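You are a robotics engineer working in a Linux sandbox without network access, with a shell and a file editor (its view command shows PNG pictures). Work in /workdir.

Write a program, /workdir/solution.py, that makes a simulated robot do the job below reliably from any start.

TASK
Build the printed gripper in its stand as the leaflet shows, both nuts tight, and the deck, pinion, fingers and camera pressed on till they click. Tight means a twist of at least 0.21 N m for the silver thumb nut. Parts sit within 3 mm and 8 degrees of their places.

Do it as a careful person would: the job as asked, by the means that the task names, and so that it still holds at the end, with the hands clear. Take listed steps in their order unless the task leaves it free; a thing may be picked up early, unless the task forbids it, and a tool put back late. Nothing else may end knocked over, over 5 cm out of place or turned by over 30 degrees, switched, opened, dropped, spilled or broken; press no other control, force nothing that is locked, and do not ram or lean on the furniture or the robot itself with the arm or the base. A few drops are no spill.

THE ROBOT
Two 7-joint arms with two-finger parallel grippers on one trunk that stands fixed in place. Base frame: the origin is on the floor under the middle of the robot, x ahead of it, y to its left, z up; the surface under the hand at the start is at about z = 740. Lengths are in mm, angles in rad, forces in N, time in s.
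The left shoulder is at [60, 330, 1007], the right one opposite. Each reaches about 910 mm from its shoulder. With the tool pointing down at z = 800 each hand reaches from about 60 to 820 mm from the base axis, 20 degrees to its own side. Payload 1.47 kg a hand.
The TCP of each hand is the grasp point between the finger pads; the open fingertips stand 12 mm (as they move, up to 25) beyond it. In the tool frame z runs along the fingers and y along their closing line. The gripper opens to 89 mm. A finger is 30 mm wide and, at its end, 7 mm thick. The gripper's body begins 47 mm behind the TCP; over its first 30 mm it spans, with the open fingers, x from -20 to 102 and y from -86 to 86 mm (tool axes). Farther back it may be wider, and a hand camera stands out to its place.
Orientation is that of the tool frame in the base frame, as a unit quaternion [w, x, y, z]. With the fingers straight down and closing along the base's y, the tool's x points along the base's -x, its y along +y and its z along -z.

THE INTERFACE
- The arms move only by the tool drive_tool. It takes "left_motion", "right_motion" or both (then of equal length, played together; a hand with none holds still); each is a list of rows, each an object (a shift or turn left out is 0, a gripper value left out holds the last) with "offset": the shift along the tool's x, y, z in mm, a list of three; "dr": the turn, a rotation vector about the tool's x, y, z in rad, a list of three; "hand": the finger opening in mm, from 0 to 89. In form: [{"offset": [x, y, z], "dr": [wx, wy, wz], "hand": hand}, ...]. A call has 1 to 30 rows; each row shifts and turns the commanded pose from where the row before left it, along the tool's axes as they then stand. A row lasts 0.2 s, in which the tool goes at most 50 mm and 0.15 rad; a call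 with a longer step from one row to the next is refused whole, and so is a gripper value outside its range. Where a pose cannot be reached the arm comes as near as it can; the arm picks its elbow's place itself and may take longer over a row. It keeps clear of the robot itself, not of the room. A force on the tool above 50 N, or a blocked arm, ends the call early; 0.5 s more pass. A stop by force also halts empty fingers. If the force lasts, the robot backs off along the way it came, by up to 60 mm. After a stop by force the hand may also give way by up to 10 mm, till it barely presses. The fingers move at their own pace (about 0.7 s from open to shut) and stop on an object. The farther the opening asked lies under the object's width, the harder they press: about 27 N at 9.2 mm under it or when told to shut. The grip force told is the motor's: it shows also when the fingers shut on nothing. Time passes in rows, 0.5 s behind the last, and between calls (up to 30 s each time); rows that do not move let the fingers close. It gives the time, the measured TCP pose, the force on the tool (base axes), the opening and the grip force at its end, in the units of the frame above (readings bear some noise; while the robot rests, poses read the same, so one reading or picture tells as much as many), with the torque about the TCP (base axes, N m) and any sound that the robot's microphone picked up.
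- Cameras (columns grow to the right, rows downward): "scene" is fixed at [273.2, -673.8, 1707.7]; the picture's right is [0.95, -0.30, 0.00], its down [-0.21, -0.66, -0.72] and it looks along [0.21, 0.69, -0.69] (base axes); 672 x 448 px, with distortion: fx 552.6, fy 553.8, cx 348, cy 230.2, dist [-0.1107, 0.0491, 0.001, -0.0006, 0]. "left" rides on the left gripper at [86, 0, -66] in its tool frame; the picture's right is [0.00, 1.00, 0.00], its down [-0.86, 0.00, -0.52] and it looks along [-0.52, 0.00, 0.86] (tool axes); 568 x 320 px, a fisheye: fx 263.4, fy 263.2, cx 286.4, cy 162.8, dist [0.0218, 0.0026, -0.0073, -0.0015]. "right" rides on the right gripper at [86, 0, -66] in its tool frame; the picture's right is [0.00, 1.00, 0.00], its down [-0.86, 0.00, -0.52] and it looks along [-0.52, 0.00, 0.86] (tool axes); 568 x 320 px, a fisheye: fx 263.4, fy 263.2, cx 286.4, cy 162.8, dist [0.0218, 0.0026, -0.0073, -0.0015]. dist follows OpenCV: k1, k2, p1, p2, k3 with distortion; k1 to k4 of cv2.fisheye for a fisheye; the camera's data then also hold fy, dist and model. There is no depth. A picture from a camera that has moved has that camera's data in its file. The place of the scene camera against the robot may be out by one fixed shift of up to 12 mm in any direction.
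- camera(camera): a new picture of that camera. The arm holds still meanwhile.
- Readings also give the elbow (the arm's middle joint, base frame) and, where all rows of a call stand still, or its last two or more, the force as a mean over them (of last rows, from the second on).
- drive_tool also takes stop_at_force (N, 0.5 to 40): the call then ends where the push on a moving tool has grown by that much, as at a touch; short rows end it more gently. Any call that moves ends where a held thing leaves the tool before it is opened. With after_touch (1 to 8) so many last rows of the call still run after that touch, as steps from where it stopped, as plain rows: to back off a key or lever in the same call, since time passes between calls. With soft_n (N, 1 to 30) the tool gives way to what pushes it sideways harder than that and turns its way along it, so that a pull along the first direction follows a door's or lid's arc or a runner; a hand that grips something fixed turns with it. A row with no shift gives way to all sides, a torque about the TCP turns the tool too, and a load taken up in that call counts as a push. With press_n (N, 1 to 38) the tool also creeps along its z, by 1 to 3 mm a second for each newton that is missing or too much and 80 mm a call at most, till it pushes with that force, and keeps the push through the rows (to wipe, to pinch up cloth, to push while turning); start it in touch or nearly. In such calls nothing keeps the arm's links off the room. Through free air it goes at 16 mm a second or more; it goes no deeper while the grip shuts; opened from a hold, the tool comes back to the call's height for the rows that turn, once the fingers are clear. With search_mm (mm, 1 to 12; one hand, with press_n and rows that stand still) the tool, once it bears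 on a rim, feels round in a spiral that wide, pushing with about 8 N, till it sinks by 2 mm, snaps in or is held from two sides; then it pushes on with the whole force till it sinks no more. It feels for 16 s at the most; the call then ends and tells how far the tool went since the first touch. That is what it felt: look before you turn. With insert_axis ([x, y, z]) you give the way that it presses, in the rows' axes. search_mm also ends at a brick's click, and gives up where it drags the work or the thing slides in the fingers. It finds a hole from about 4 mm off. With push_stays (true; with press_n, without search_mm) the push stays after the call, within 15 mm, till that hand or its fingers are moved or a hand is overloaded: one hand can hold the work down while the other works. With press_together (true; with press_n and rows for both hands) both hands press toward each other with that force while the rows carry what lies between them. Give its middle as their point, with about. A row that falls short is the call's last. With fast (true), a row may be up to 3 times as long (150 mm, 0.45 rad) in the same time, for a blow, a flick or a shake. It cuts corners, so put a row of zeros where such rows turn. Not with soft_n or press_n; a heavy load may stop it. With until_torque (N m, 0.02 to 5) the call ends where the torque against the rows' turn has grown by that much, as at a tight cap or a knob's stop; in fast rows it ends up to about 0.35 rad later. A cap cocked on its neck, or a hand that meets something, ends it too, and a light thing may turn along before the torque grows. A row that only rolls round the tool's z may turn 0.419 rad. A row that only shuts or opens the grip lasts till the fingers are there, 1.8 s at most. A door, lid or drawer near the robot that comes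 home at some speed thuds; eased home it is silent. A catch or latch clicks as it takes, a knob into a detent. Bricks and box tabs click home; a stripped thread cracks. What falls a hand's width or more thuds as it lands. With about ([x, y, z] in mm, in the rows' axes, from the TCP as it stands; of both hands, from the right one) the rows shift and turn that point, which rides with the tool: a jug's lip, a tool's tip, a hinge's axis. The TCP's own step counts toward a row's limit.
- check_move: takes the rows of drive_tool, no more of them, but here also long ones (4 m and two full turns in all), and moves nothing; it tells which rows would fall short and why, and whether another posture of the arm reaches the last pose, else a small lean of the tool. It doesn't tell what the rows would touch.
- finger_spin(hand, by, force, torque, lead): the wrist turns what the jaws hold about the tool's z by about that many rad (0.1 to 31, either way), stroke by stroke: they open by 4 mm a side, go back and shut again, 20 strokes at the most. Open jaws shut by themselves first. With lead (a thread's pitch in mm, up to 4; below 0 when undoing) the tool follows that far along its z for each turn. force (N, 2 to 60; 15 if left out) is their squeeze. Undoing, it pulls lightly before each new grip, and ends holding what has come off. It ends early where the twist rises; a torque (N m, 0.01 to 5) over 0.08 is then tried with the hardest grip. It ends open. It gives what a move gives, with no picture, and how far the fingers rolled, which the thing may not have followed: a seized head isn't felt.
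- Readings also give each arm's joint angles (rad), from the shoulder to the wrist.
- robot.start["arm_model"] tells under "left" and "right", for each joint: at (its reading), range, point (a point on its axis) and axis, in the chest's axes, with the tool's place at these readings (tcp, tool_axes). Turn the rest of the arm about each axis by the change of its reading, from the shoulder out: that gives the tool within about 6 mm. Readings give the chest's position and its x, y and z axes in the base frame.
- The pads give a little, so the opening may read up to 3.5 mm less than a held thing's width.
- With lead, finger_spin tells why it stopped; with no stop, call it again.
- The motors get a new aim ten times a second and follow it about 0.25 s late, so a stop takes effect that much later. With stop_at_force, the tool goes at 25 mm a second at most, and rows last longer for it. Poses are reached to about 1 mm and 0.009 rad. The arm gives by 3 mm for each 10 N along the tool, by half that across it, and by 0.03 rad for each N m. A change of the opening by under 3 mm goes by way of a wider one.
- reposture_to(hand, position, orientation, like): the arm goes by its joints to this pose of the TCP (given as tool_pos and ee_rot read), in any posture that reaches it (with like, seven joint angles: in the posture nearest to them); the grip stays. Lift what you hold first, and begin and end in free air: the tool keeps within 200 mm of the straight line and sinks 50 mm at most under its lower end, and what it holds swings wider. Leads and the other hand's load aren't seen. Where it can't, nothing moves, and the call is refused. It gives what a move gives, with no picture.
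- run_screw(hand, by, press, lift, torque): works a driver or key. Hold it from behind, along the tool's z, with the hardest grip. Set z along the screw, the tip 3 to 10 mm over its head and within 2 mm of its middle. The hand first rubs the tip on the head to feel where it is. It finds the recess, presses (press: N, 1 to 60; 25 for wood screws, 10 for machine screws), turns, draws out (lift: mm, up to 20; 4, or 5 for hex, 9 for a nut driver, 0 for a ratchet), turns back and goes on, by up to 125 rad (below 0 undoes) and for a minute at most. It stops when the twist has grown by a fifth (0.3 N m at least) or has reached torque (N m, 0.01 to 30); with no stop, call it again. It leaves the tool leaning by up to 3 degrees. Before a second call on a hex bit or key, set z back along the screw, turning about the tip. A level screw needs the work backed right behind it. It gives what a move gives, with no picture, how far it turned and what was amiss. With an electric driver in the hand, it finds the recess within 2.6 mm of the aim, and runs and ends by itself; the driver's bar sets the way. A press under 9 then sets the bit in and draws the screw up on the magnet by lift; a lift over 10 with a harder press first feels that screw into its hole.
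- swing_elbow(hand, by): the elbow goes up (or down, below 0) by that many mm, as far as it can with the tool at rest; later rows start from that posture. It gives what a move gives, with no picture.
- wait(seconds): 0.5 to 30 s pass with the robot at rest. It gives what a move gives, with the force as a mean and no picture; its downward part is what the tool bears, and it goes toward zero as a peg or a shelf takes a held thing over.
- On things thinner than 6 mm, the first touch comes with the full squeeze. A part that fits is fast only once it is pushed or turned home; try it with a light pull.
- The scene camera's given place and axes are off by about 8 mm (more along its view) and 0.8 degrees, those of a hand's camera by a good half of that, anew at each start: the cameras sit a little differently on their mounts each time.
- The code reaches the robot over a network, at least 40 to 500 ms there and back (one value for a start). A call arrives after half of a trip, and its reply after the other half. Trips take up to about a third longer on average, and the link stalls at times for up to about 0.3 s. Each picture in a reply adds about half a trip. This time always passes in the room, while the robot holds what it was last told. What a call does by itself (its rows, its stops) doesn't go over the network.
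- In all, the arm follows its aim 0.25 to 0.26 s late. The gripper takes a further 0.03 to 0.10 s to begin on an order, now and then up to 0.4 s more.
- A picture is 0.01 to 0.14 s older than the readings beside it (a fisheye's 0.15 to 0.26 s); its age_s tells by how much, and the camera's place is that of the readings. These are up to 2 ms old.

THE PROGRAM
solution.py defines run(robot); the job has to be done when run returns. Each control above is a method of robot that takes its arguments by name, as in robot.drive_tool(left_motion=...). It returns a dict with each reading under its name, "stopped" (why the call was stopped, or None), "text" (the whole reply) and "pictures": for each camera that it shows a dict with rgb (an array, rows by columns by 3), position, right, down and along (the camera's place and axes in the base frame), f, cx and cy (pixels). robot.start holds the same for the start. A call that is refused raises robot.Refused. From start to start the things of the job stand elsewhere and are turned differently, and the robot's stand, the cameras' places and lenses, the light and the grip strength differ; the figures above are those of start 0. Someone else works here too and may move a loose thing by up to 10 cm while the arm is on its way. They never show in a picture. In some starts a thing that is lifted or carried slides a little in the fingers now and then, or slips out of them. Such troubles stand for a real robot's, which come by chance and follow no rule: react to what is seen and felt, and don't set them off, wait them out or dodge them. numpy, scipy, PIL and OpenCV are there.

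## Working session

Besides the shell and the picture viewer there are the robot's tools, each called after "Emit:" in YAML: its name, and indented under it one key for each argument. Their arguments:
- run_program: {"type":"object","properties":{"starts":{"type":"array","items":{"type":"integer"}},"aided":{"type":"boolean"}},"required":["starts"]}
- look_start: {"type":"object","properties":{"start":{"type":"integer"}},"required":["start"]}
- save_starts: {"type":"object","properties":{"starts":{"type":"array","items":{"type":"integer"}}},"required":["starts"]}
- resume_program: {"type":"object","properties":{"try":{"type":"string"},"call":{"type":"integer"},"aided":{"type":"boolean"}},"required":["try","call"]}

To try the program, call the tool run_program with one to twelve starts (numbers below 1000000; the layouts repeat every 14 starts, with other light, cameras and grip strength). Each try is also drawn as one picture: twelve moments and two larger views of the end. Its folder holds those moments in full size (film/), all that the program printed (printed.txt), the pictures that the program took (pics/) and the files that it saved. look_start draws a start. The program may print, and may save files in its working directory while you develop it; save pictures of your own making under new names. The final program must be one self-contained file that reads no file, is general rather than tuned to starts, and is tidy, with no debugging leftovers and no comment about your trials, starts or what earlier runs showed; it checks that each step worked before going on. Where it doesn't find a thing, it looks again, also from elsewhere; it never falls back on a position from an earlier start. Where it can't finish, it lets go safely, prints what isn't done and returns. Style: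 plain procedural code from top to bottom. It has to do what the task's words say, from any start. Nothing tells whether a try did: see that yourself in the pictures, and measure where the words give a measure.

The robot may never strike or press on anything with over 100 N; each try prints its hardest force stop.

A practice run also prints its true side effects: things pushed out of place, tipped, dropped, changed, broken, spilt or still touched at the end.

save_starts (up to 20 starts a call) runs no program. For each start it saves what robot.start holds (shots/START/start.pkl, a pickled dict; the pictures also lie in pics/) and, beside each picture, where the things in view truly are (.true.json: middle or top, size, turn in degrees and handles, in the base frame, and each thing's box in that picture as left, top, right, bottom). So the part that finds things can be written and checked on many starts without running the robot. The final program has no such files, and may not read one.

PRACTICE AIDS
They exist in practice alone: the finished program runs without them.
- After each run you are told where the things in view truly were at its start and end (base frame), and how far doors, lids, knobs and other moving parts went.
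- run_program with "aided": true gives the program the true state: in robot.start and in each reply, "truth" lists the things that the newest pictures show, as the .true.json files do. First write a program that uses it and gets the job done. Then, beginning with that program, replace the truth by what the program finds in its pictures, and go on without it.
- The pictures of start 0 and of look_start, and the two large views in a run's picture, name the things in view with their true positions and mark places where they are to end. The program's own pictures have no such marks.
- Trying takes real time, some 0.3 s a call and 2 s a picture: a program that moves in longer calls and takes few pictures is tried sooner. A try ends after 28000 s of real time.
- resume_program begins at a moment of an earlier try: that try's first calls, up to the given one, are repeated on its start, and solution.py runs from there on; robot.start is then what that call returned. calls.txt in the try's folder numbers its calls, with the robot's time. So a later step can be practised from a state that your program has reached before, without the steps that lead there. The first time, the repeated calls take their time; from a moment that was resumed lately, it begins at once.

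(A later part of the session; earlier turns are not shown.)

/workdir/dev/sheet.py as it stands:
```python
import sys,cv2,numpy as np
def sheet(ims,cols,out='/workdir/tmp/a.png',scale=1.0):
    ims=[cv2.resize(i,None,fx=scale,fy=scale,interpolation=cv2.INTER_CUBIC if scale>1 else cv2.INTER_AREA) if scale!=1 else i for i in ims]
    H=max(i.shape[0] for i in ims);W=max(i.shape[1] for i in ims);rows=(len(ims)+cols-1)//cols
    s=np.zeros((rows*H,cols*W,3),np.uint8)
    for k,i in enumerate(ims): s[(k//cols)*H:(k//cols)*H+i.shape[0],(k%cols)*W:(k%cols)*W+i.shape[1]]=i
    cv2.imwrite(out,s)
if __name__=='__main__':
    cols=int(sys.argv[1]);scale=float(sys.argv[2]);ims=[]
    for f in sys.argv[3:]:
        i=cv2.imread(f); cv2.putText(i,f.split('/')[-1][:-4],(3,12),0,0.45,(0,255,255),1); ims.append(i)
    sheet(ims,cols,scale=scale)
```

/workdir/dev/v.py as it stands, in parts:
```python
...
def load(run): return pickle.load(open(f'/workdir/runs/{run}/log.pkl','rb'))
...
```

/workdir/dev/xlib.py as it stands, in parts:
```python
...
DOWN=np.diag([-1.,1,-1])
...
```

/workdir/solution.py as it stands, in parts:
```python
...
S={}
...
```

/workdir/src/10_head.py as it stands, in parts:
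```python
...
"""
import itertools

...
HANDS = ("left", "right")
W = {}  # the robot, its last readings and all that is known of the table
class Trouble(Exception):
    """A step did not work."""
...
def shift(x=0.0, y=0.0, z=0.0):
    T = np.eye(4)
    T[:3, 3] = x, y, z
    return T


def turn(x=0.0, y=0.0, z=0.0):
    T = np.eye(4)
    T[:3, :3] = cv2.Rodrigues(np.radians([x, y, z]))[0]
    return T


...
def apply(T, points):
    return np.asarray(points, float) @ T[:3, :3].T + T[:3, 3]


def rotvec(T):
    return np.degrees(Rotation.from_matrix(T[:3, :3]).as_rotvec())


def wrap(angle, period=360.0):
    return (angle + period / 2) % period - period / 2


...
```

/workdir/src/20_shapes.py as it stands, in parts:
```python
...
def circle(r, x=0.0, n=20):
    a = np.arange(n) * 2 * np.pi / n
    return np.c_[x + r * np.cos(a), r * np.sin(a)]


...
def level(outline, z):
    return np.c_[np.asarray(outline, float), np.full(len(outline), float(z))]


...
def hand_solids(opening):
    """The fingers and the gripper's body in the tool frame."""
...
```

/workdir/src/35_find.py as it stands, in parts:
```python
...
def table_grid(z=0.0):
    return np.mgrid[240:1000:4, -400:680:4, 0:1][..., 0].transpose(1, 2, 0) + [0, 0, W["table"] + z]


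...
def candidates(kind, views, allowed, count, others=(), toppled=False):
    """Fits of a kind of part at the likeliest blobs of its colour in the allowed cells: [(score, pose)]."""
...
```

View /workdir/tmp/a.png

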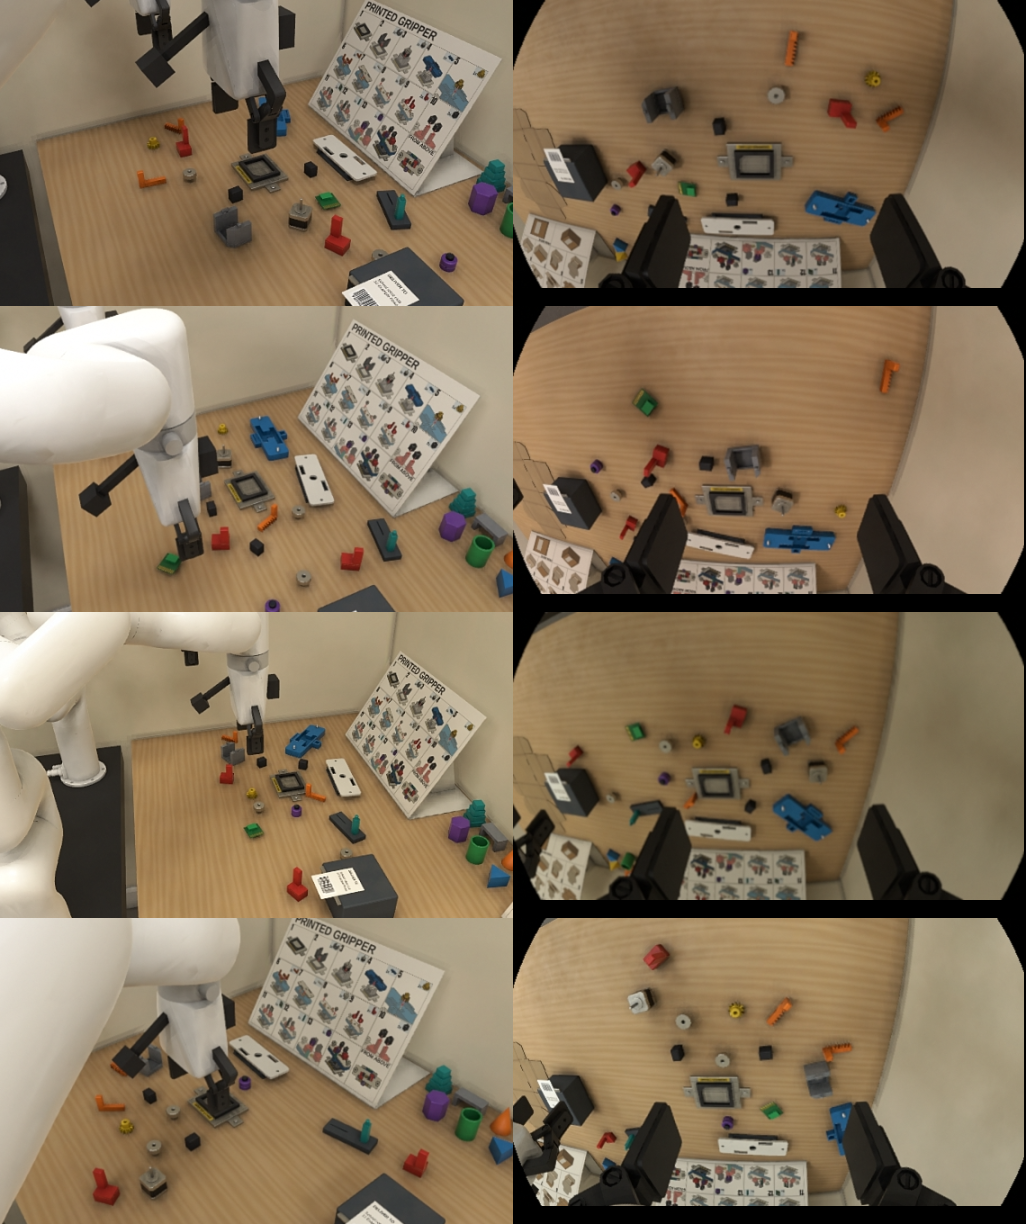

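```bash
cd /workdir; cat > src/25_arms.py <<'E'

# ---------------------------------------------------------------- the arms

def command(name, **arguments):
    """Calls one of the robot's controls and keeps its readings."""
    try:
        W["read"] = getattr(W["robot"], name)(**arguments)
    except W["robot"].Refused as refusal:
        raise Trouble(f"{name} was refused: {refusal}")
    return W["read"]


def tool_pose(hand):
    T = shift(*W["read"][hand + "_tool_pos"])
    T[:3, :3] = Rotation.from_quat(np.roll(W["read"][hand + "_ee_rot"], -1)).as_matrix()
    return T


def opening_of(hand):
    return W["read"][hand + "_grip_width"]


def joints_of(hand):
    return np.array(W["read"][hand + "_joint angles"], float)


def shoulder(hand):
    return np.add(W["arms"][hand]["point"][0], W["chest"])


def forward(hand, q):
    """The tool's pose at these joint angles, and a point and the direction of each joint's axis."""
    model, R, t = W["arms"][hand], np.eye(3), W["chest"]
    points, axes = np.array(model["point"], float), np.array(model["axis"], float)
    for i in range(7):
        step = cv2.Rodrigues(axes[i] * (q[i] - model["at"][i]))[0]
        points[i], axes[i], t = R @ points[i] + t, R @ axes[i], R @ (points[i] - step @ points[i]) + t
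        R = R @ step
    T = shift(*R @ model["tcp"] + t)
    T[:3, :3] = R @ np.transpose(model["tool_axes"])
    return T, points, axes


def posture(hand, T):
    """Joint angles that reach T with the elbow up and some room to spare, or None."""
    side = -1 if hand == "left" else 1
    out = T[:3, 3] - 250 * T[:3, 2] - shoulder(hand)
    if np.linalg.norm(out) > 735:
        return None
    bearing = np.degrees(np.arctan2(out[1], out[0]))
    upright = T @ DOWN
    twist = np.degrees(np.arctan2(upright[1, 0] - upright[0, 1], upright[0, 0] + upright[1, 1]))
    q = np.array([side * np.radians(bearing), 0.4, 0, 1.6, 0, 1.1, -side * np.radians(wrap(twist - 180 - bearing))])
    low, high = np.transpose(W["arms"][hand]["range"]) + [[0.1], [-0.1]]
    low[3], low[2], high[2] = 0.6, 0, 0
    for _ in range(40):
        now, points, axes = forward(hand, q)
        error = np.r_[T[:3, 3] - now[:3, 3], 300 * cv2.Rodrigues(T[:3, :3] @ now[:3, :3].T)[0][:, 0]]
        if np.linalg.norm(error) < 1:
            return q
        J = np.r_[np.cross(axes, now[:3, 3] - points).T, 300 * axes.T] * (high > low)
        step = J.T @ np.linalg.solve(J @ J.T + 100 * np.eye(6), error)
        q = np.clip(q + step * min(1, 0.4 / np.abs(step).max()), low, high)
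    return None


def rows_through(hand, poses, step):
    """The rows that take the tool straight from pose to pose, at most step mm in each."""
    rows, now = [], tool_pose(hand)
    for T in poses:
        spin = np.radians(rotvec(inv(now) @ T))
        way = T[:3, 3] - now[:3, 3]
        n = int(max(np.linalg.norm(way) / step, np.linalg.norm(spin) / 0.08)) + 1
        for i in range(n):
            axes = now[:3, :3] @ cv2.Rodrigues(spin * i / n)[0]
            rows.append(dict(offset=(axes.T @ way / n).tolist(), dr=(spin / n).tolist()))
        now = T
    return rows


def move(hand, *poses, step=20.0, rest=0, **options):
    """Moves the tool in straight lines and rests for some rows. Returns why it was stopped, or None."""
    rows = rows_through(hand, poses, step) + [dict(offset=[0, 0, 0])] * rest
    for first in range(0, len(rows), 30):
        stopped = command("drive_tool", **{hand + "_motion": rows[first:first + 30]}, **options)["stopped"]
        if stopped:
            return stopped
    return None


def set_grip(hand, opening):
    command("drive_tool", **{hand + "_motion": [dict(hand=float(np.clip(opening, 0, 89)))]})


def raised(T, by):
    return shift(z=by) @ T
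E
cat > ../workdir/tmp/l.py <<'E'
import sys; sys.path.insert(0,'/workdir/dev')
from rt import *
import time
st=pickle.load(open('/workdir/shots/0/start.pkl','rb')); W.update(arms=st['arm_model'],chest=np.array(st['chest position']),read=st)
for h in HANDS: print(forward(h,joints_of(h))[0][:3,3],tool_pose(h)[:3,3])
for z in (760,850,950):
  for r in (500,680,700,710,720,730):
    t=time.time(); q=posture('left',shift(60+r,330,z)@turn(z=150)@DOWN); print(z,r,q,round(time.time()-t,4))
E
python3 tmp/l.py
```

```text
[ 414.98  335.65 1074.24] [ 414.8  336.2 1074.5]
[ 459.35  -55.11 1008.97] [ 459.3  -55.2 1008.7]
760 500 [-0.    0.44  0.    2.13 -0.    0.58 -0.52] 0.002
760 680 [-0.    0.99  0.    1.15 -0.    1.   -0.52] 0.0017
760 700 [-0.    1.09  0.    0.97 -0.    1.09 -0.52] 0.0018
760 710 [-0.    1.16  0.    0.83 -0.    1.15 -0.52] 0.0021
760 720 [-0.    1.25  0.    0.66 -0.    1.23 -0.52] 0.0021
760 730 None 0.0173
850 500 [-0.    0.25  0.    2.09 -0.    0.81 -0.52] 0.0016
850 680 [-0.    0.87  0.    1.09 -0.    1.18 -0.52] 0.0016
850 700 [-0.    0.99  0.    0.89 -0.    1.27 -0.52] 0.0016
850 710 [-0.    1.07  0.    0.73 -0.    1.34 -0.52] 0.002
850 720 None 0.0171
850 730 None 0.0001
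950 500 [-0.    0.11  0.    1.95 -0.    1.07 -0.52] 0.0012
950 680 [-0.    0.84  0.    0.85 -0.    1.44 -0.52] 0.0022
950 700 None 0.0166
950 710 None 0.0001
950 720 None 0.0001
950 730 None 0.0001
```

```bash
cd /workdir; cat > src/40_travel.py <<'E'

# ---------------------------------------------------------------- keeping clear of things

FLOOR_CORNER, FLOOR_CELLS = np.array([0.0, -700.0]), (1200, 1500)
BALL = np.vstack([level(circle(1, n=12), 0), level(circle(0.7, n=6), -0.7), [[0, 0, -1]]])
PARKED = dict(left=shift(330, 290, 1000) @ turn(z=180) @ DOWN, right=shift(330, -400, 1000) @ turn(z=180) @ DOWN)


def terrain(margin, without=None, more=()):
    """The heights of all things and of the room in cells of 1 mm, grown sideways by the margin."""
    things = [(t["kind"], t["pose"]) for t in W["things"] if t is not without and not t["hand"]] + list(more)
    solids = [apply(T, s.reshape(-1, 3)) for kind, T in things for s in SHAPES[kind]["solids"]]
    ground = np.zeros(FLOOR_CELLS, np.float32)
    for corners in sorted(solids, key=lambda c: c[:, 2].max()):
        outline = np.round((corners[:, :2] - FLOOR_CORNER)[:, ::-1] * 8).astype(np.int32)
        cv2.fillConvexPoly(ground, cv2.convexHull(outline), float(corners[:, 2].max()), shift=3)
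    return cv2.dilate(np.maximum(ground, W["room"]), cv2.getStructuringElement(cv2.MORPH_ELLIPSE, (2 * margin + 1,) * 2))


def headroom(points, ground):
    i, j = np.clip(points[:, :2] - FLOOR_CORNER + 0.5, 0, np.subtract(FLOOR_CELLS, 1)).astype(int).T
    return np.min(points[:, 2] - ground[i, j])


@functools.cache
def hand_skin(opening):
    """Points over the hand's surface, in the tool frame."""
    points = []
    for solid in hand_solids(opening):
        low, high = solid.min((0, 1)), solid.max((0, 1))
        counts = 2 + ((high - low) / (5 if high[2] > -20 else 9)).astype(int)
        grid = np.stack(np.meshgrid(*map(np.linspace, low, high, counts)), -1).reshape(-1, 3)
        points.append(grid[np.any((grid == low) | (grid == high), axis=1)])
    return np.vstack(points)


def arm_skin(hand, q):
    p = forward(hand, q)[1]
    return np.vstack([c + r * BALL for c, r in ((p[3], 100), ((p[3] + p[5]) / 2, 85), (p[5], 80), (p[6], 55))])


def held_by(hand):
    return next((t for t in W["things"] if t["hand"] == hand), None)


def loaded_skin(hand):
    """Points over the hand and over what it holds."""
    load = held_by(hand)
    points = hand_skin(round(opening_of(hand)))
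    return points if load is None else np.vstack([points, apply(load["in_hand"], SHAPES[load["kind"]]["skin"])])


def reachable(hand, T, ground):
    q = posture(hand, T)
    return q is not None and headroom(arm_skin(hand, q), ground) > 0


def way_is_clear(hand, postures, ground):
    points = loaded_skin(hand)[::3]
    return all(headroom(np.vstack([apply(forward(hand, q)[0], points), arm_skin(hand, q)]), ground) > 10
               for a, b in zip(postures, postures[1:])
               for q in np.linspace(a, b, int(np.abs(b - a).max() / 0.04) + 3)[1:-1])


def lifted(hand, T, height, inward):
    """T at that height over the table or more, and drawn toward the table's middle till the arm reaches it."""
    middle = np.array([430.0, 0.3 * shoulder(hand)[1], max(T[2, 3], W["table"] + height)])
    for share in np.linspace(inward, 1, 11):
        U = shift(*(middle - T[:3, 3]) * [share, share, 1]) @ T
        if posture(hand, U) is not None:
            return U
    return T


def travel(hand, T):
    """Takes the hand to T by its joints, over and around what stands in the way."""
    other = HANDS[hand == "left"]
    if W["at_work"] == other:
        W["at_work"] = None
        travel(other, PARKED[other])
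    start, ground = tool_pose(hand), terrain(8)
    routes = [[T]]
    for inward, height in itertools.product((0, 0.3, 1), (170, 250)):
        a, b = lifted(hand, start, height, inward), lifted(hand, T, height, inward)
        routes += [[b, T], [a, T], [a, b, T]]
    for route in routes:
        postures = [posture(hand, U) for U in route]
        if all(q is not None for q in postures) and way_is_clear(hand, [joints_of(hand)] + postures, ground):
            break
    else:
        raise Trouble(f"the {hand} hand has no clear way")
    W["at_work"] = W["at_work"] if T is PARKED[hand] else hand
    for U, q in zip(route, postures):
        quaternion = np.roll(Rotation.from_matrix(U[:3, :3]).as_quat(), 1)
        reply = command("reposture_to", hand=hand, position=U[:3, 3].tolist(), orientation=quaternion.tolist(),
                        like=q.tolist())
        if reply["stopped"]:
            raise Trouble(f"the {hand} arm was stopped on its way: {reply['stopped']}")


def look(hand):
    """A picture from the hand's camera, once the arm has come to rest."""
    command("wait", seconds=0.5)
    return as_view(hand, W["robot"].camera(camera=hand)["pictures"][hand])


def look_at(hand, aim, distance, stances):
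    """A picture of a point from the first (yaw, pitch) of the tool that is within reach, or None."""
    ground = terrain(12)
    for yaw, pitch in stances:
        T = turn(z=yaw) @ turn(y=pitch) @ DOWN
        T = shift(*aim - apply(T @ W["mount"][hand], [0, 0, distance])) @ T
        if headroom(apply(T, loaded_skin(hand)), ground) > 15 and reachable(hand, T, ground):
            travel(hand, T)
            return look(hand)
    return None
E
sed -i 's/^import itertools/import functools\nimport itertools/' src/10_head.py
cat > dev/hooks.py <<'E'

# ================================================================ dev hooks
import pickle, time, os
np.set_printoptions(precision=2, suppress=True, linewidth=170)
DEV = dict(views=[], calls=0, log=open('dev.txt', 'w'), tag='')
def say(*a): print(f"[{DEV['calls']}]", *a, file=DEV['log'], flush=True)
def six(T): return np.r_[T[:3, 3], rotvec(T)]
_command, _as_view = command, as_view
def command(name, **a):
    t = time.time()
    r = _command(name, **a); DEV['calls'] += 1
    h = a.get('hand') or ('right' if 'right_motion' in a else 'left' if 'left_motion' in a else DEV.get('hand', 'left')); DEV['hand'] = h
    if 'truth' in r: DEV['truth'] = r['truth']
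    extra = [l for l in r['text'].split('\n') if l and not l.split(':')[0] in r and not l.startswith(('truth', 'chest'))]
    if name != 'wait' or extra:
        say(f"  {name[:9]} {h[0]} t={r['time_s']} n={len(a.get(h + '_motion', []))}", {k: v for k, v in a.items() if k not in ('left_motion', 'right_motion', 'position', 'orientation', 'like', 'hand')} or '',
            r[h + '_tool_pos'], 'F', r[h + '_force'], 'M', r[h + '_moment'], 'w', r[h + '_grip_width'], r[h + '_finger_force'], r['stopped'] or '', ' | '.join(extra)[:300])
    return r
def as_view(hand, picture):
    v = _as_view(hand, picture); v['tag'] = f"{len(DEV['views'])}:{DEV['tag']}"
    DEV['views'].append({k: (v[k].astype(np.uint8) if k == 'rgb' else v[k]) for k in v if k != 'tone'})
    DEV['views'][-1]['things'] = [dict(t) for t in W.get('things', [])]
    return v
_look = look
def look(hand):
    v = _look(hand); DEV['calls'] += 1; say('  picture', v['tag']); return v
def state(): return {k: v for k, v in W.items() if k not in ('robot', 'read', 'room')} | dict(room=np.round(W['room']).astype(np.int16))
def checkpoint(name):
    import gzip
    pickle.dump(state(), gzip.open(f"state_{DEV['calls']}_{name}.pkl.gz", 'wb')); say('CHECKPOINT', name)
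def dump(): pickle.dump(dict(views=DEV['views'], W=state()), open('log.pkl', 'wb'))
E
cat > dev/x1.py <<'E'
def run(robot):
    W.update(robot=robot, read=robot.start, arms=robot.start["arm_model"], chest=np.array(robot.start["chest position"]),
             table=740.0, mount={}, wood={}, camera_error={h: np.eye(4) for h in HANDS}, things=[], at_work=None,
             room=np.full(FLOOR_CELLS, 805.0, np.float32))
    try:
        DEV['tag'] = 'start'
        V = [as_view(h, robot.start['pictures'][h]) for h in HANDS]
        DEV['tag'] = 'survey'; V = []
        for hand, y, xs in (("right", -130, (420, 590, 760)), ("left", 90, (420, 590, 760)), ("left", 300, (760, 590, 420))):
            for x in xs:
                V.append(look_at(hand, np.array([x, y, 740.]), 290, [(180, 22), (180, 32)]))
        G = table_grid(); allowed = (np.abs(G[..., 0] - 620) < 130) & (np.abs(G[..., 1] - 170) < 200)
        F = candidates('stand', [v for v in V if v], allowed, 5); sc, S = max(F, key=lambda f: f[0])
        print([round(f[0], 2) for f in F], six(S))
        aim = S[:3, 3] + [0, 0, 10]; DEV['tag'] = 'stand'
        for yaw, pitch in ((180, 25), (225, -15), (270, 0), (315, 20), (135, -15), (90, 0), (45, 20), (180, 0)):
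            look_at('left', aim, 185, [(yaw, pitch)])
        for st in ([(225, 20), (225, 30)], [(135, 10), (135, 25), (150, 30)], [(300, 10), (300, 25), (290, 30)]):
            look_at('right', aim, 185, st)
        travel('right', PARKED['right'])
    except Trouble as t:
        print('Trouble', t)
    dump()
E
cat > dev/build.sh <<'E'
#!/bin/bash
# build.sh            -> final program
# build.sh a.py b.py  -> src + hooks + extra dev files
cd /workdir
if [ $# -eq 0 ]; then cat src/[0-9]*.py > solution.py; else (cat src/[0-9]*.py dev/hooks.py; for f in "$@"; do cat dev/$f; done) > solution.py; fi
python3 -m py_compile solution.py && wc -l solution.py
E
chmod +x dev/build.sh; dev/build.sh x1.py; python3 --version
```

```text
822 solution.py
Python 3.13.15
```

Emit:
run_program:
  starts: [0,1,2,3,4,5,6,7,8,9,10,11]

```text
start 0: the program ran to its end; ended at 79 s after 59 calls; force stops 0; side effects: none; picture: runs/005_start0/film.png
truly, at the start (base frame, mm): motor case middle [453.0, 391.0, 764.0], turned 92.0 degrees; stepper motor middle [681.0, 48.0, 770.0], turned -40.0 degrees; deck cover middle [756.0, 124.0, 756.0], turned -88.0 degrees; camera mast middle [767.0, -107.0, 773.0], turned -78.0 degrees; driver board middle [509.0, -21.0, 746.0], turned -180.0 degrees; toothed rack middle [559.0, 35.0, 759.0], turned 11.0 degrees; rubber tip middle [431.0, 187.0, 752.0], turned 28.0 degrees; toothed rack middle [485.0, 84.0, 759.0], turned 2.0 degrees; rubber tip middle [502.0, 270.0, 752.0], turned -103.0 degrees; slide deck middle [708.0, 379.0, 755.0], turned -84.0 degrees; pinion middle [429.0, 294.0, 751.0], turned 73.0 degrees; wrist camera middle [424.0, 98.0, 753.0], turned -171.0 degrees; gripper finger middle [569.0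, 297.0, 769.0], turned -104.0 degrees; silver thumb nut middle [567.0, -14.0, 751.0], turned 158.0 degrees; gripper finger middle [408.0, -95.0, 769.0], turned -45.0 degrees; silver thumb nut middle [683.0, 112.0, 751.0], turned -18.0 degrees
truly, at the end (base frame, mm): motor case middle [453.0, 391.0, 764.0], turned 92.0 degrees; stepper motor middle [681.0, 48.0, 770.0], turned -40.0 degrees; deck cover middle [756.0, 124.0, 756.0], turned -88.0 degrees; camera mast middle [767.0, -107.0, 773.0], turned -78.0 degrees; driver board middle [509.0, -21.0, 746.0], turned -180.0 degrees; toothed rack middle [559.0, 35.0, 759.0], turned 11.0 degrees; rubber tip middle [431.0, 187.0, 752.0], turned 28.0 degrees; toothed rack middle [485.0, 84.0, 759.0], turned 2.0 degrees; rubber tip middle [502.0, 270.0, 752.0], turned -103.0 degrees; slide deck middle [708.0, 379.0, 755.0], turned -84.0 degrees; pinion middle [429.0, 294.0, 751.0], turned 73.0 degrees; wrist camera middle [424.0, 98.0, 753.0], turned -171.0 degrees; gripper finger middle [569.0, 297.0, 769.0], turned -104.0 degrees; silver thumb nut middle [567.0, -14.0, 751.0], turned 158.0 degrees; gripper finger middle [408.0, -95.0, 769.0], turned -45.0 degrees; silver thumb nut middle [683.0, 112.0, 751.0], turned -18.0 degrees
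truly, parts that move: brown mailer left front ear turns from 90 (shut) to 0 (open) degrees: -0 at the start, -0 to -0 on the way, -0 at the end
[np.float64(0.52)] [608.06 140.47 740.    -0.    -0.   -90.12]

start 1: the program ran to its end; ended at 89 s after 62 calls; force stops 0; side effects: none; picture: runs/005_start1/film.png
truly, at the start (base frame, mm): motor case middle [483.0, 301.0, 764.0], turned 116.0 degrees; stepper motor middle [564.0, 354.0, 770.0], turned 4.0 degrees; deck cover middle [748.0, 122.0, 756.0], turned -96.0 degrees; camera mast middle [695.0, -92.0, 773.0], turned -76.0 degrees; driver board middle [471.0, -23.0, 746.0], turned -169.0 degrees; toothed rack middle [491.0, 408.0, 759.0], turned -46.0 degrees; rubber tip middle [555.0, 251.0, 752.0], turned 106.0 degrees; toothed rack middle [656.0, 70.0, 759.0], turned 137.0 degrees; rubber tip middle [665.0, 211.0, 752.0], turned 54.0 degrees; slide deck middle [715.0, 336.0, 755.0], turned 45.0 degrees; pinion middle [498.0, 118.0, 751.0], turned 91.0 degrees; wrist camera middle [588.0, 20.0, 753.0], turned -8.0 degrees; gripper finger middle [447.0, 200.0, 769.0], turned 69.0 degrees; silver thumb nut middle [500.0, 50.0, 751.0], turned 121.0 degrees; gripper finger middle [516.0, -228.0, 769.0], turned -154.0 degrees; silver thumb nut middle [648.0, -159.0, 751.0], turned -102.0 degrees
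truly, at the end (base frame, mm): motor case middle [483.0, 301.0, 764.0], turned 116.0 degrees; stepper motor middle [564.0, 354.0, 770.0], turned 4.0 degrees; deck cover middle [748.0, 122.0, 756.0], turned -96.0 degrees; camera mast middle [695.0, -92.0, 773.0], turned -76.0 degrees; driver board middle [471.0, -23.0, 746.0], turned -169.0 degrees; toothed rack middle [491.0, 408.0, 759.0], turned -46.0 degrees; rubber tip middle [555.0, 251.0, 752.0], turned 106.0 degrees; toothed rack middle [656.0, 70.0, 759.0], turned 137.0 degrees; rubber tip middle [665.0, 211.0, 752.0], turned 54.0 degrees; slide deck middle [715.0, 336.0, 755.0], turned 45.0 degrees; pinion middle [498.0, 118.0, 751.0], turned 91.0 degrees; wrist camera middle [588.0, 20.0, 753.0], turned -8.0 degrees; gripper finger middle [447.0, 200.0, 769.0], turned 69.0 degrees; silver thumb nut middle [500.0, 50.0, 751.0], turned 121.0 degrees; gripper finger middle [516.0, -228.0, 769.0], turned -154.0 degrees; silver thumb nut middle [648.0, -159.0, 751.0], turned -102.0 degrees
[np.float64(0.49), np.float64(0.12)] [606.47 137.86 740.     0.     0.   -89.44]

start 2: the program ran to its end; ended at 88 s after 56 calls; force stops 0; side effects: none; picture: runs/005_start2/film.png
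truly, at the start (base frame, mm): motor case middle [400.0, 363.0, 764.0], turned -155.0 degrees; stepper motor middle [700.0, 533.0, 770.0], turned 150.0 degrees; deck cover middle [747.0, 134.0, 756.0], turned -91.0 degrees; camera mast middle [662.0, 83.0, 773.0], turned -81.0 degrees; driver board middle [444.0, 200.0, 746.0], turned -33.0 degrees; toothed rack middle [551.0, 475.0, 759.0], turned 64.0 degrees; rubber tip middle [436.0, 90.0, 752.0], turned -156.0 degrees; toothed rack middle [593.0, 382.0, 759.0], turned -137.0 degrees; rubber tip middle [330.0, 122.0, 752.0], turned -61.0 degrees; slide deck middle [734.0, 398.0, 755.0], turned -38.0 degrees; pinion middle [538.0, 176.0, 751.0], turned 17.0 degrees; wrist camera middle [645.0, -34.0, 753.0], turned -174.0 degrees; gripper finger middle [370.0, -18.0, 769.0], turned 2.0 degrees; silver thumb nut middle [475.0, 138.0, 751.0], turned 88.0 degrees; gripper finger middle [832.0, -85.0, 769.0], turned 171.0 degrees; silver thumb nut middle [589.0, 75.0, 751.0], turned -130.0 degrees
truly, at the end (base frame, mm): motor case middle [400.0, 363.0, 764.0], turned -155.0 degrees; stepper motor middle [700.0, 533.0, 770.0], turned 150.0 degrees; deck cover middle [747.0, 134.0, 756.0], turned -91.0 degrees; camera mast middle [662.0, 83.0, 773.0], turned -81.0 degrees; driver board middle [444.0, 200.0, 746.0], turned -33.0 degrees; toothed rack middle [551.0, 475.0, 759.0], turned 64.0 degrees; rubber tip middle [436.0, 90.0, 752.0], turned -156.0 degrees; toothed rack middle [593.0, 382.0, 759.0], turned -137.0 degrees; rubber tip middle [330.0, 122.0, 752.0], turned -61.0 degrees; slide deck middle [734.0, 398.0, 755.0], turned -38.0 degrees; pinion middle [538.0, 176.0, 751.0], turned 17.0 degrees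; wrist camera middle [645.0, -34.0, 753.0], turned -174.0 degrees; gripper finger middle [370.0, -18.0, 769.0], turned 2.0 degrees; silver thumb nut middle [475.0, 138.0, 751.0], turned 88.0 degrees; gripper finger middle [832.0, -85.0, 769.0], turned 171.0 degrees; silver thumb nut middle [589.0, 75.0, 751.0], turned -130.0 degrees
[np.float64(0.63), np.float64(0.17)] [604.52 237.09 740.     0.     0.   -89.87]

start 3: the program ran to its end; ended at 84 s after 53 calls; force stops 0; side effects: none; picture: runs/005_start3/film.png
truly, at the start (base frame, mm): motor case middle [478.0, -11.0, 764.0], turned -84.0 degrees; stepper motor middle [599.0, -37.0, 770.0], turned -49.0 degrees; deck cover middle [782.0, 93.0, 756.0], turned -90.0 degrees; camera mast middle [761.0, -113.0, 773.0], turned -112.0 degrees; driver board middle [677.0, -9.0, 746.0], turned 172.0 degrees; toothed rack middle [503.0, 385.0, 759.0], turned -58.0 degrees; rubber tip middle [526.0, 82.0, 752.0], turned 95.0 degrees; toothed rack middle [396.0, 202.0, 759.0], turned 173.0 degrees; rubber tip middle [698.0, 89.0, 752.0], turned 5.0 degrees; slide deck middle [733.0, 333.0, 755.0], turned -112.0 degrees; pinion middle [438.0, 339.0, 751.0], turned 173.0 degrees; wrist camera middle [763.0, -239.0, 753.0], turned -26.0 degrees; gripper finger middle [626.0, -117.0, 769.0], turned -153.0 degrees; silver thumb nut middle [468.0, 179.0, 751.0], turned -130.0 degrees; gripper finger middle [492.0, 286.0, 769.0], turned 176.0 degrees; silver thumb nut middle [664.0, -183.0, 751.0], turned -66.0 degrees
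truly, at the end (base frame, mm): motor case middle [478.0, -11.0, 764.0], turned -84.0 degrees; stepper motor middle [599.0, -37.0, 770.0], turned -49.0 degrees; deck cover middle [782.0, 93.0, 756.0], turned -90.0 degrees; camera mast middle [761.0, -113.0, 773.0], turned -112.0 degrees; driver board middle [677.0, -9.0, 746.0], turned 172.0 degrees; toothed rack middle [503.0, 385.0, 759.0], turned -58.0 degrees; rubber tip middle [526.0, 82.0, 752.0], turned 95.0 degrees; toothed rack middle [396.0, 202.0, 759.0], turned 173.0 degrees; rubber tip middle [698.0, 89.0, 752.0], turned 5.0 degrees; slide deck middle [733.0, 333.0, 755.0], turned -112.0 degrees; wrist camera middle [763.0, -239.0, 753.0], turned -26.0 degrees; gripper finger middle [626.0, -117.0, 769.0], turned -153.0 degrees; silver thumb nut middle [468.0, 179.0, 751.0], turned -130.0 degrees; gripper finger middle [492.0, 286.0, 769.0], turned 176.0 degrees; silver thumb nut middle [664.0, -183.0, 751.0], turned -66.0 degrees; brown mailer left front ear middle [486.0, -484.0, 741.0], turned to -0.0 degrees (shut 90.0, open 0.0)
truly, parts that move: brown mailer left front ear turns from 90 (shut) to 0 (open) degrees: -0 at the start, -0 to -0 on the way, -0 at the end
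[np.float64(0.45)] [608.36 136.66 740.    -0.    -0.   -90.24]

start 4: the program ran to its end; ended at 99 s after 62 calls; force stops 0; side effects: none; picture: runs/005_start4/film.png
truly, at the start (base frame, mm): motor case middle [480.0, 154.0, 764.0], turned 152.0 degrees; stepper motor middle [485.0, 417.0, 770.0], turned 14.0 degrees; deck cover middle [753.0, 86.0, 756.0], turned -93.0 degrees; camera mast middle [662.0, -67.0, 773.0], turned -83.0 degrees; driver board middle [778.0, -51.0, 746.0], turned 2.0 degrees; toothed rack middle [420.0, 244.0, 759.0], turned 100.0 degrees; rubber tip middle [730.0, -149.0, 752.0], turned 117.0 degrees; toothed rack middle [591.0, 23.0, 759.0], turned 56.0 degrees; rubber tip middle [661.0, -175.0, 752.0], turned 175.0 degrees; slide deck middle [602.0, 321.0, 755.0], turned 68.0 degrees; pinion middle [733.0, 342.0, 751.0], turned -23.0 degrees; wrist camera middle [650.0, 52.0, 753.0], turned -137.0 degrees; gripper finger middle [574.0, -61.0, 769.0], turned 27.0 degrees; silver thumb nut middle [736.0, 210.0, 751.0], turned 177.0 degrees; gripper finger middle [480.0, -99.0, 769.0], turned 80.0 degrees; silver thumb nut middle [483.0, 18.0, 751.0], turned 96.0 degrees
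truly, at the end (base frame, mm): motor case middle [480.0, 154.0, 764.0], turned 152.0 degrees; stepper motor middle [485.0, 417.0, 770.0], turned 14.0 degrees; deck cover middle [753.0, 86.0, 756.0], turned -93.0 degrees; camera mast middle [662.0, -67.0, 773.0], turned -83.0 degrees; driver board middle [778.0, -51.0, 746.0], turned 2.0 degrees; toothed rack middle [420.0, 244.0, 759.0], turned 100.0 degrees; rubber tip middle [730.0, -149.0, 752.0], turned 117.0 degrees; toothed rack middle [591.0, 23.0, 759.0], turned 56.0 degrees; rubber tip middle [661.0, -175.0, 752.0], turned 175.0 degrees; slide deck middle [602.0, 321.0, 755.0], turned 68.0 degrees; pinion middle [733.0, 342.0, 751.0], turned -23.0 degrees; wrist camera middle [650.0, 52.0, 753.0], turned -137.0 degrees; gripper finger middle [574.0, -61.0, 769.0], turned 27.0 degrees; silver thumb nut middle [736.0, 210.0, 751.0], turned 177.0 degrees; gripper finger middle [480.0, -99.0, 769.0], turned 80.0 degrees; silver thumb nut middle [483.0, 18.0, 751.0], turned 96.0 degrees
[np.float64(0.76)] [606.07 137.33 740.     0.     0.   -89.96]

start 5: the program ran to its end; ended at 88 s after 60 calls; force stops 0; side effects: none; picture: runs/005_start5/film.png
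truly, at the start (base frame, mm): motor case middle [461.0, 176.0, 764.0], turned 109.0 degrees; stepper motor middle [469.0, -3.0, 770.0], turned -90.0 degrees; deck cover middle [789.0, 106.0, 756.0], turned -95.0 degrees; camera mast middle [797.0, -132.0, 773.0], turned -81.0 degrees; driver board middle [621.0, 278.0, 746.0], turned -58.0 degrees; toothed rack middle [399.0, 356.0, 759.0], turned 25.0 degrees; rubber tip middle [715.0, -43.0, 752.0], turned 55.0 degrees; toothed rack middle [555.0, 41.0, 759.0], turned -160.0 degrees; rubber tip middle [693.0, -131.0, 752.0], turned 133.0 degrees; slide deck middle [745.0, 355.0, 755.0], turned -78.0 degrees; pinion middle [587.0, 412.0, 751.0], turned 144.0 degrees; wrist camera middle [694.0, 178.0, 753.0], turned -84.0 degrees; gripper finger middle [397.0, 164.0, 769.0], turned -179.0 degrees; silver thumb nut middle [721.0, 43.0, 751.0], turned -178.0 degrees; gripper finger middle [431.0, 90.0, 769.0], turned -56.0 degrees; silver thumb nut middle [628.0, 9.0, 751.0], turned -15.0 degrees
truly, at the end (base frame, mm): motor case middle [461.0, 176.0, 764.0], turned 109.0 degrees; stepper motor middle [469.0, -3.0, 770.0], turned -90.0 degrees; deck cover middle [789.0, 106.0, 756.0], turned -95.0 degrees; camera mast middle [797.0, -132.0, 773.0], turned -81.0 degrees; driver board middle [621.0, 278.0, 746.0], turned -58.0 degrees; rubber tip middle [715.0, -43.0, 752.0], turned 55.0 degrees; toothed rack middle [555.0, 41.0, 759.0], turned -160.0 degrees; rubber tip middle [693.0, -131.0, 752.0], turned 133.0 degrees; slide deck middle [745.0, 355.0, 755.0], turned -78.0 degrees; pinion middle [587.0, 412.0, 751.0], turned 144.0 degrees; wrist camera middle [694.0, 178.0, 753.0], turned -84.0 degrees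; gripper finger middle [397.0, 164.0, 769.0], turned -179.0 degrees; silver thumb nut middle [721.0, 43.0, 751.0], turned -178.0 degrees; gripper finger middle [431.0, 90.0, 769.0], turned -56.0 degrees; silver thumb nut middle [628.0, 9.0, 751.0], turned -15.0 degrees; brown mailer left front ear middle [486.0, -484.0, 741.0], turned to -0.0 degrees (shut 90.0, open 0.0)
truly, parts that move: brown mailer left front ear turns from 90 (shut) to 0 (open) degrees: -0 at the start, -0 to -0 on the way, -0 at the end
[np.float64(0.71)] [610.25 143.68 740.     0.     0.   -89.71]

start 6: the program ran to its end; ended at 84 s after 53 calls; force stops 0; side effects: none; picture: runs/005_start6/film.png
truly, at the start (base frame, mm): motor case middle [391.0, 235.0, 764.0], turned -72.0 degrees; stepper motor middle [644.0, 313.0, 770.0], turned 17.0 degrees; deck cover middle [779.0, 110.0, 756.0], turned -89.0 degrees; camera mast middle [680.0, -163.0, 773.0], turned -70.0 degrees; driver board middle [422.0, -63.0, 746.0], turned -56.0 degrees; toothed rack middle [539.0, 349.0, 759.0], turned 126.0 degrees; rubber tip middle [361.0, -63.0, 752.0], turned 179.0 degrees; toothed rack middle [714.0, 61.0, 759.0], turned 66.0 degrees; rubber tip middle [526.0, -14.0, 752.0], turned -88.0 degrees; slide deck middle [758.0, 370.0, 755.0], turned 113.0 degrees; pinion middle [449.0, 134.0, 751.0], turned -59.0 degrees; wrist camera middle [494.0, -118.0, 753.0], turned -5.0 degrees; gripper finger middle [576.0, -4.0, 769.0], turned 121.0 degrees; silver thumb nut middle [547.0, -100.0, 751.0], turned 139.0 degrees; gripper finger middle [373.0, 2.0, 769.0], turned -148.0 degrees; silver thumb nut middle [508.0, 211.0, 751.0], turned 98.0 degrees
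truly, at the end (base frame, mm): motor case middle [391.0, 235.0, 764.0], turned -72.0 degrees; stepper motor middle [644.0, 313.0, 770.0], turned 17.0 degrees; deck cover middle [779.0, 110.0, 756.0], turned -89.0 degrees; camera mast middle [680.0, -163.0, 773.0], turned -70.0 degrees; driver board middle [422.0, -63.0, 746.0], turned -56.0 degrees; toothed rack middle [539.0, 349.0, 759.0], turned 126.0 degrees; rubber tip middle [361.0, -63.0, 752.0], turned 179.0 degrees; toothed rack middle [714.0, 61.0, 759.0], turned 66.0 degrees; rubber tip middle [526.0, -14.0, 752.0], turned -88.0 degrees; slide deck middle [758.0, 370.0, 755.0], turned 113.0 degrees; pinion middle [449.0, 134.0, 751.0], turned -59.0 degrees; wrist camera middle [494.0, -118.0, 753.0], turned -5.0 degrees; gripper finger middle [576.0, -4.0, 769.0], turned 121.0 degrees; silver thumb nut middle [547.0, -100.0, 751.0], turned 139.0 degrees; gripper finger middle [373.0, 2.0, 769.0], turned -148.0 degrees; silver thumb nut middle [508.0, 211.0, 751.0], turned 98.0 degrees
[np.float64(0.59), np.float64(0.07)] [608.79 140.24 740.     0.     0.   -89.96]

start 7: the program ran to its end; ended at 94 s after 59 calls; force stops 0; side effects: none; picture: runs/005_start7/film.png
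truly, at the start (base frame, mm): motor case middle [598.0, 30.0, 764.0], turned -136.0 degrees; stepper motor middle [513.0, 297.0, 770.0], turned -52.0 degrees; deck cover middle [784.0, 88.0, 756.0], turned -87.0 degrees; camera mast middle [759.0, -163.0, 773.0], turned -70.0 degrees; driver board middle [520.0, -178.0, 746.0], turned -119.0 degrees; toothed rack middle [389.0, 303.0, 759.0], turned -155.0 degrees; rubber tip middle [666.0, 65.0, 752.0], turned 142.0 degrees; toothed rack middle [402.0, 106.0, 759.0], turned 174.0 degrees; rubber tip middle [466.0, -77.0, 752.0], turned -12.0 degrees; slide deck middle [660.0, 319.0, 755.0], turned 178.0 degrees; pinion middle [542.0, 200.0, 751.0], turned 127.0 degrees; wrist camera middle [612.0, -65.0, 753.0], turned 21.0 degrees; gripper finger middle [484.0, 103.0, 769.0], turned -30.0 degrees; silver thumb nut middle [655.0, -143.0, 751.0], turned -21.0 degrees; gripper finger middle [693.0, 139.0, 769.0], turned -108.0 degrees; silver thumb nut middle [507.0, -20.0, 751.0], turned 130.0 degrees
truly, at the end (base frame, mm): motor case middle [598.0, 30.0, 764.0], turned -136.0 degrees; stepper motor middle [513.0, 297.0, 770.0], turned -52.0 degrees; deck cover middle [784.0, 88.0, 756.0], turned -87.0 degrees; camera mast middle [759.0, -163.0, 773.0], turned -70.0 degrees; driver board middle [520.0, -178.0, 746.0], turned -119.0 degrees; toothed rack middle [389.0, 303.0, 759.0], turned -155.0 degrees; rubber tip middle [666.0, 65.0, 752.0], turned 142.0 degrees; toothed rack middle [402.0, 106.0, 759.0], turned 174.0 degrees; rubber tip middle [466.0, -77.0, 752.0], turned -12.0 degrees; slide deck middle [660.0, 319.0, 755.0], turned 178.0 degrees; pinion middle [542.0, 200.0, 751.0], turned 127.0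 degrees; wrist camera middle [612.0, -65.0, 753.0], turned 21.0 degrees; gripper finger middle [484.0, 103.0, 769.0], turned -30.0 degrees; silver thumb nut middle [655.0, -143.0, 751.0], turned -21.0 degrees; gripper finger middle [693.0, 139.0, 769.0], turned -108.0 degrees; silver thumb nut middle [507.0, -20.0, 751.0], turned 130.0 degrees
[np.float64(0.54), np.float64(0.06)] [608.15 144.91 740.    -0.    -0.   -90.23]

start 8: the program ran to its end; ended at 79 s after 56 calls; force stops 0; side effects: none; picture: runs/005_start8/film.png
truly, at the start (base frame, mm): motor case middle [525.0, 357.0, 764.0], turned -149.0 degrees; stepper motor middle [530.0, 289.0, 770.0], turned -9.0 degrees; deck cover middle [784.0, 215.0, 756.0], turned -91.0 degrees; camera mast middle [712.0, -78.0, 773.0], turned -115.0 degrees; driver board middle [734.0, 71.0, 746.0], turned 40.0 degrees; toothed rack middle [455.0, 448.0, 759.0], turned 12.0 degrees; rubber tip middle [701.0, 240.0, 752.0], turned 61.0 degrees; toothed rack middle [601.0, 383.0, 759.0], turned -122.0 degrees; rubber tip middle [339.0, 109.0, 752.0], turned 118.0 degrees; slide deck middle [753.0, 411.0, 755.0], turned -102.0 degrees; pinion middle [658.0, 549.0, 751.0], turned -118.0 degrees; wrist camera middle [706.0, 170.0, 753.0], turned -90.0 degrees; gripper finger middle [424.0, 214.0, 769.0], turned 176.0 degrees; silver thumb nut middle [531.0, -66.0, 751.0], turned -85.0 degrees; gripper finger middle [612.0, 85.0, 769.0], turned 75.0 degrees; silver thumb nut middle [615.0, 135.0, 751.0], turned 0.0 degrees
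truly, at the end (base frame, mm): motor case middle [525.0, 357.0, 764.0], turned -149.0 degrees; stepper motor middle [530.0, 289.0, 770.0], turned -9.0 degrees; deck cover middle [784.0, 215.0, 756.0], turned -91.0 degrees; camera mast middle [712.0, -78.0, 773.0], turned -115.0 degrees; driver board middle [734.0, 71.0, 746.0], turned 40.0 degrees; toothed rack middle [455.0, 448.0, 759.0], turned 12.0 degrees; rubber tip middle [701.0, 240.0, 752.0], turned 61.0 degrees; toothed rack middle [601.0, 383.0, 759.0], turned -122.0 degrees; rubber tip middle [339.0, 109.0, 752.0], turned 118.0 degrees; slide deck middle [753.0, 411.0, 755.0], turned -102.0 degrees; pinion middle [658.0, 549.0, 751.0], turned -118.0 degrees; wrist camera middle [706.0, 170.0, 753.0], turned -90.0 degrees; gripper finger middle [424.0, 214.0, 769.0], turned 176.0 degrees; silver thumb nut middle [531.0, -66.0, 751.0], turned -85.0 degrees; gripper finger middle [612.0, 85.0, 769.0], turned 75.0 degrees; silver thumb nut middle [615.0, 135.0, 751.0], turned 0.0 degrees
[np.float64(0.63), np.float64(0.16)] [611.18 239.07 740.    -0.    -0.   -90.  ]

start 9: the program ran to its end; ended at 88 s after 56 calls; force stops 0; side effects: none; picture: runs/005_start9/film.png
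truly, at the start (base frame, mm): motor case middle [562.0, 345.0, 764.0], turned 14.0 degrees; stepper motor middle [396.0, 30.0, 770.0], turned 8.0 degrees; deck cover middle [766.0, 209.0, 756.0], turned -94.0 degrees; camera mast middle [756.0, -121.0, 773.0], turned -76.0 degrees; driver board middle [653.0, 256.0, 746.0], turned 123.0 degrees; toothed rack middle [501.0, 378.0, 759.0], turned -81.0 degrees; rubber tip middle [507.0, 245.0, 752.0], turned 6.0 degrees; toothed rack middle [432.0, 270.0, 759.0], turned 142.0 degrees; rubber tip middle [505.0, 78.0, 752.0], turned 93.0 degrees; slide deck middle [726.0, 434.0, 755.0], turned 18.0 degrees; pinion middle [428.0, 197.0, 751.0], turned -146.0 degrees; wrist camera middle [688.0, 156.0, 753.0], turned 61.0 degrees; gripper finger middle [781.0, -221.0, 769.0], turned 14.0 degrees; silver thumb nut middle [439.0, 105.0, 751.0], turned -126.0 degrees; gripper finger middle [324.0, 67.0, 769.0], turned -144.0 degrees; silver thumb nut middle [518.0, 167.0, 751.0], turned 57.0 degrees
truly, at the end (base frame, mm): motor case middle [562.0, 345.0, 764.0], turned 14.0 degrees; stepper motor middle [396.0, 30.0, 770.0], turned 8.0 degrees; deck cover middle [766.0, 209.0, 756.0], turned -94.0 degrees; driver board middle [653.0, 256.0, 746.0], turned 123.0 degrees; toothed rack middle [501.0, 378.0, 759.0], turned -81.0 degrees; rubber tip middle [507.0, 245.0, 752.0], turned 6.0 degrees; toothed rack middle [432.0, 270.0, 759.0], turned 142.0 degrees; rubber tip middle [505.0, 78.0, 752.0], turned 93.0 degrees; slide deck middle [726.0, 434.0, 755.0], turned 18.0 degrees; pinion middle [428.0, 197.0, 751.0], turned -146.0 degrees; wrist camera middle [688.0, 156.0, 753.0], turned 61.0 degrees; gripper finger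 middle [781.0, -221.0, 769.0], turned 14.0 degrees; silver thumb nut middle [439.0, 105.0, 751.0], turned -126.0 degrees; gripper finger middle [324.0, 67.0, 769.0], turned -144.0 degrees; silver thumb nut middle [518.0, 167.0, 751.0], turned 57.0 degrees; brown mailer left front ear middle [486.0, -484.0, 741.0], turned to -0.0 degrees (shut 90.0, open 0.0)
truly, parts that move: brown mailer left front ear turns from 90 (shut) to 0 (open) degrees: -0 at the start, -0 to -0 on the way, -0 at the end
[np.float64(0.45), np.float64(0.14)] [608.41 147.25 740.     0.     0.    90.42]

start 10: the program ran to its end; ended at 87 s after 50 calls; force stops 0; side effects: none; picture: runs/005_start10/film.png
truly, at the start (base frame, mm): motor case middle [541.0, 462.0, 764.0], turned -28.0 degrees; stepper motor middle [653.0, 350.0, 770.0], turned 150.0 degrees; deck cover middle [750.0, 199.0, 756.0], turned -74.0 degrees; camera mast middle [690.0, -62.0, 773.0], turned -85.0 degrees; driver board middle [624.0, -60.0, 746.0], turned -74.0 degrees; toothed rack middle [385.0, 202.0, 759.0], turned -32.0 degrees; rubber tip middle [625.0, 17.0, 752.0], turned -145.0 degrees; toothed rack middle [506.0, 224.0, 759.0], turned 173.0 degrees; rubber tip middle [390.0, 125.0, 752.0], turned 83.0 degrees; slide deck middle [748.0, 430.0, 755.0], turned -89.0 degrees; pinion middle [554.0, 537.0, 751.0], turned 78.0 degrees; wrist camera middle [549.0, 147.0, 753.0], turned -33.0 degrees; gripper finger middle [773.0, 59.0, 769.0], turned -170.0 degrees; silver thumb nut middle [562.0, 24.0, 751.0], turned -87.0 degrees; gripper finger middle [441.0, -26.0, 769.0], turned 131.0 degrees; silver thumb nut middle [803.0, -42.0, 751.0], turned -24.0 degrees
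truly, at the end (base frame, mm): motor case middle [541.0, 462.0, 764.0], turned -28.0 degrees; stepper motor middle [653.0, 350.0, 770.0], turned 150.0 degrees; deck cover middle [750.0, 199.0, 756.0], turned -74.0 degrees; camera mast middle [690.0, -62.0, 773.0], turned -85.0 degrees; driver board middle [624.0, -60.0, 746.0], turned -74.0 degrees; toothed rack middle [385.0, 202.0, 759.0], turned -32.0 degrees; rubber tip middle [625.0, 17.0, 752.0], turned -145.0 degrees; toothed rack middle [506.0, 224.0, 759.0], turned 173.0 degrees; rubber tip middle [390.0, 125.0, 752.0], turned 83.0 degrees; slide deck middle [748.0, 430.0, 755.0], turned -89.0 degrees; pinion middle [554.0, 537.0, 751.0], turned 78.0 degrees; wrist camera middle [549.0, 147.0, 753.0], turned -33.0 degrees; gripper finger middle [773.0, 59.0, 769.0], turned -170.0 degrees; silver thumb nut middle [562.0, 24.0, 751.0], turned -87.0 degrees; gripper finger middle [441.0, -26.0, 769.0], turned 131.0 degrees; silver thumb nut middle [803.0, -42.0, 751.0], turned -24.0 degrees
[np.float64(0.61), np.float64(0.16), np.float64(0.11)] [605.19 240.52 740.     0.     0.   -89.85]

start 11: the program ran to its end; ended at 88 s after 46 calls; force stops 0; side effects: none; picture: runs/005_start11/film.png
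truly, at the start (base frame, mm): motor case middle [546.0, 181.0, 764.0], turned 97.0 degrees; stepper motor middle [638.0, 250.0, 770.0], turned 158.0 degrees; deck cover middle [799.0, 101.0, 756.0], turned -106.0 degrees; camera mast middle [835.0, -140.0, 773.0], turned -106.0 degrees; driver board middle [435.0, 10.0, 746.0], turned 133.0 degrees; toothed rack middle [389.0, 416.0, 759.0], turned 178.0 degrees; rubber tip middle [555.0, 110.0, 752.0], turned 176.0 degrees; toothed rack middle [652.0, 30.0, 759.0], turned 24.0 degrees; rubber tip middle [601.0, -26.0, 752.0], turned 21.0 degrees; slide deck middle [780.0, 296.0, 755.0], turned 83.0 degrees; pinion middle [682.0, 381.0, 751.0], turned -91.0 degrees; wrist camera middle [570.0, -160.0, 753.0], turned -110.0 degrees; gripper finger middle [749.0, -132.0, 769.0], turned 59.0 degrees; silver thumb nut middle [717.0, 21.0, 751.0], turned 162.0 degrees; gripper finger middle [542.0, 18.0, 769.0], turned 68.0 degrees; silver thumb nut middle [647.0, -131.0, 751.0], turned 113.0 degrees
truly, at the end (base frame, mm): motor case middle [546.0, 181.0, 764.0], turned 97.0 degrees; stepper motor middle [638.0, 250.0, 770.0], turned 158.0 degrees; deck cover middle [799.0, 101.0, 756.0], turned -106.0 degrees; camera mast middle [835.0, -140.0, 773.0], turned -106.0 degrees; driver board middle [435.0, 10.0, 746.0], turned 133.0 degrees; toothed rack middle [389.0, 416.0, 759.0], turned 178.0 degrees; rubber tip middle [555.0, 110.0, 752.0], turned 176.0 degrees; toothed rack middle [652.0, 30.0, 759.0], turned 24.0 degrees; rubber tip middle [601.0, -26.0, 752.0], turned 21.0 degrees; slide deck middle [780.0, 296.0, 755.0], turned 83.0 degrees; pinion middle [682.0, 381.0, 751.0], turned -91.0 degrees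; wrist camera middle [570.0, -160.0, 753.0], turned -110.0 degrees; gripper finger middle [749.0, -132.0, 769.0], turned 59.0 degrees; silver thumb nut middle [717.0, 21.0, 751.0], turned 162.0 degrees; gripper finger middle [542.0, 18.0, 769.0], turned 68.0 degrees; silver thumb nut middle [647.0, -131.0, 751.0], turned 113.0 degrees
[np.float64(0.76), np.float64(0.11)] [659.33 139.04 740.    -0.    -0.   -90.06]
```

```bash
ls /workdir/runs
```

```text
002_start0
003_start2
004_start0
004_start13
004_start2
004_start6
005_start0
005_start1
005_start10
005_start11
005_start2
005_start3
005_start4
005_start5
005_start6
005_start7
005_start8
005_start9
```

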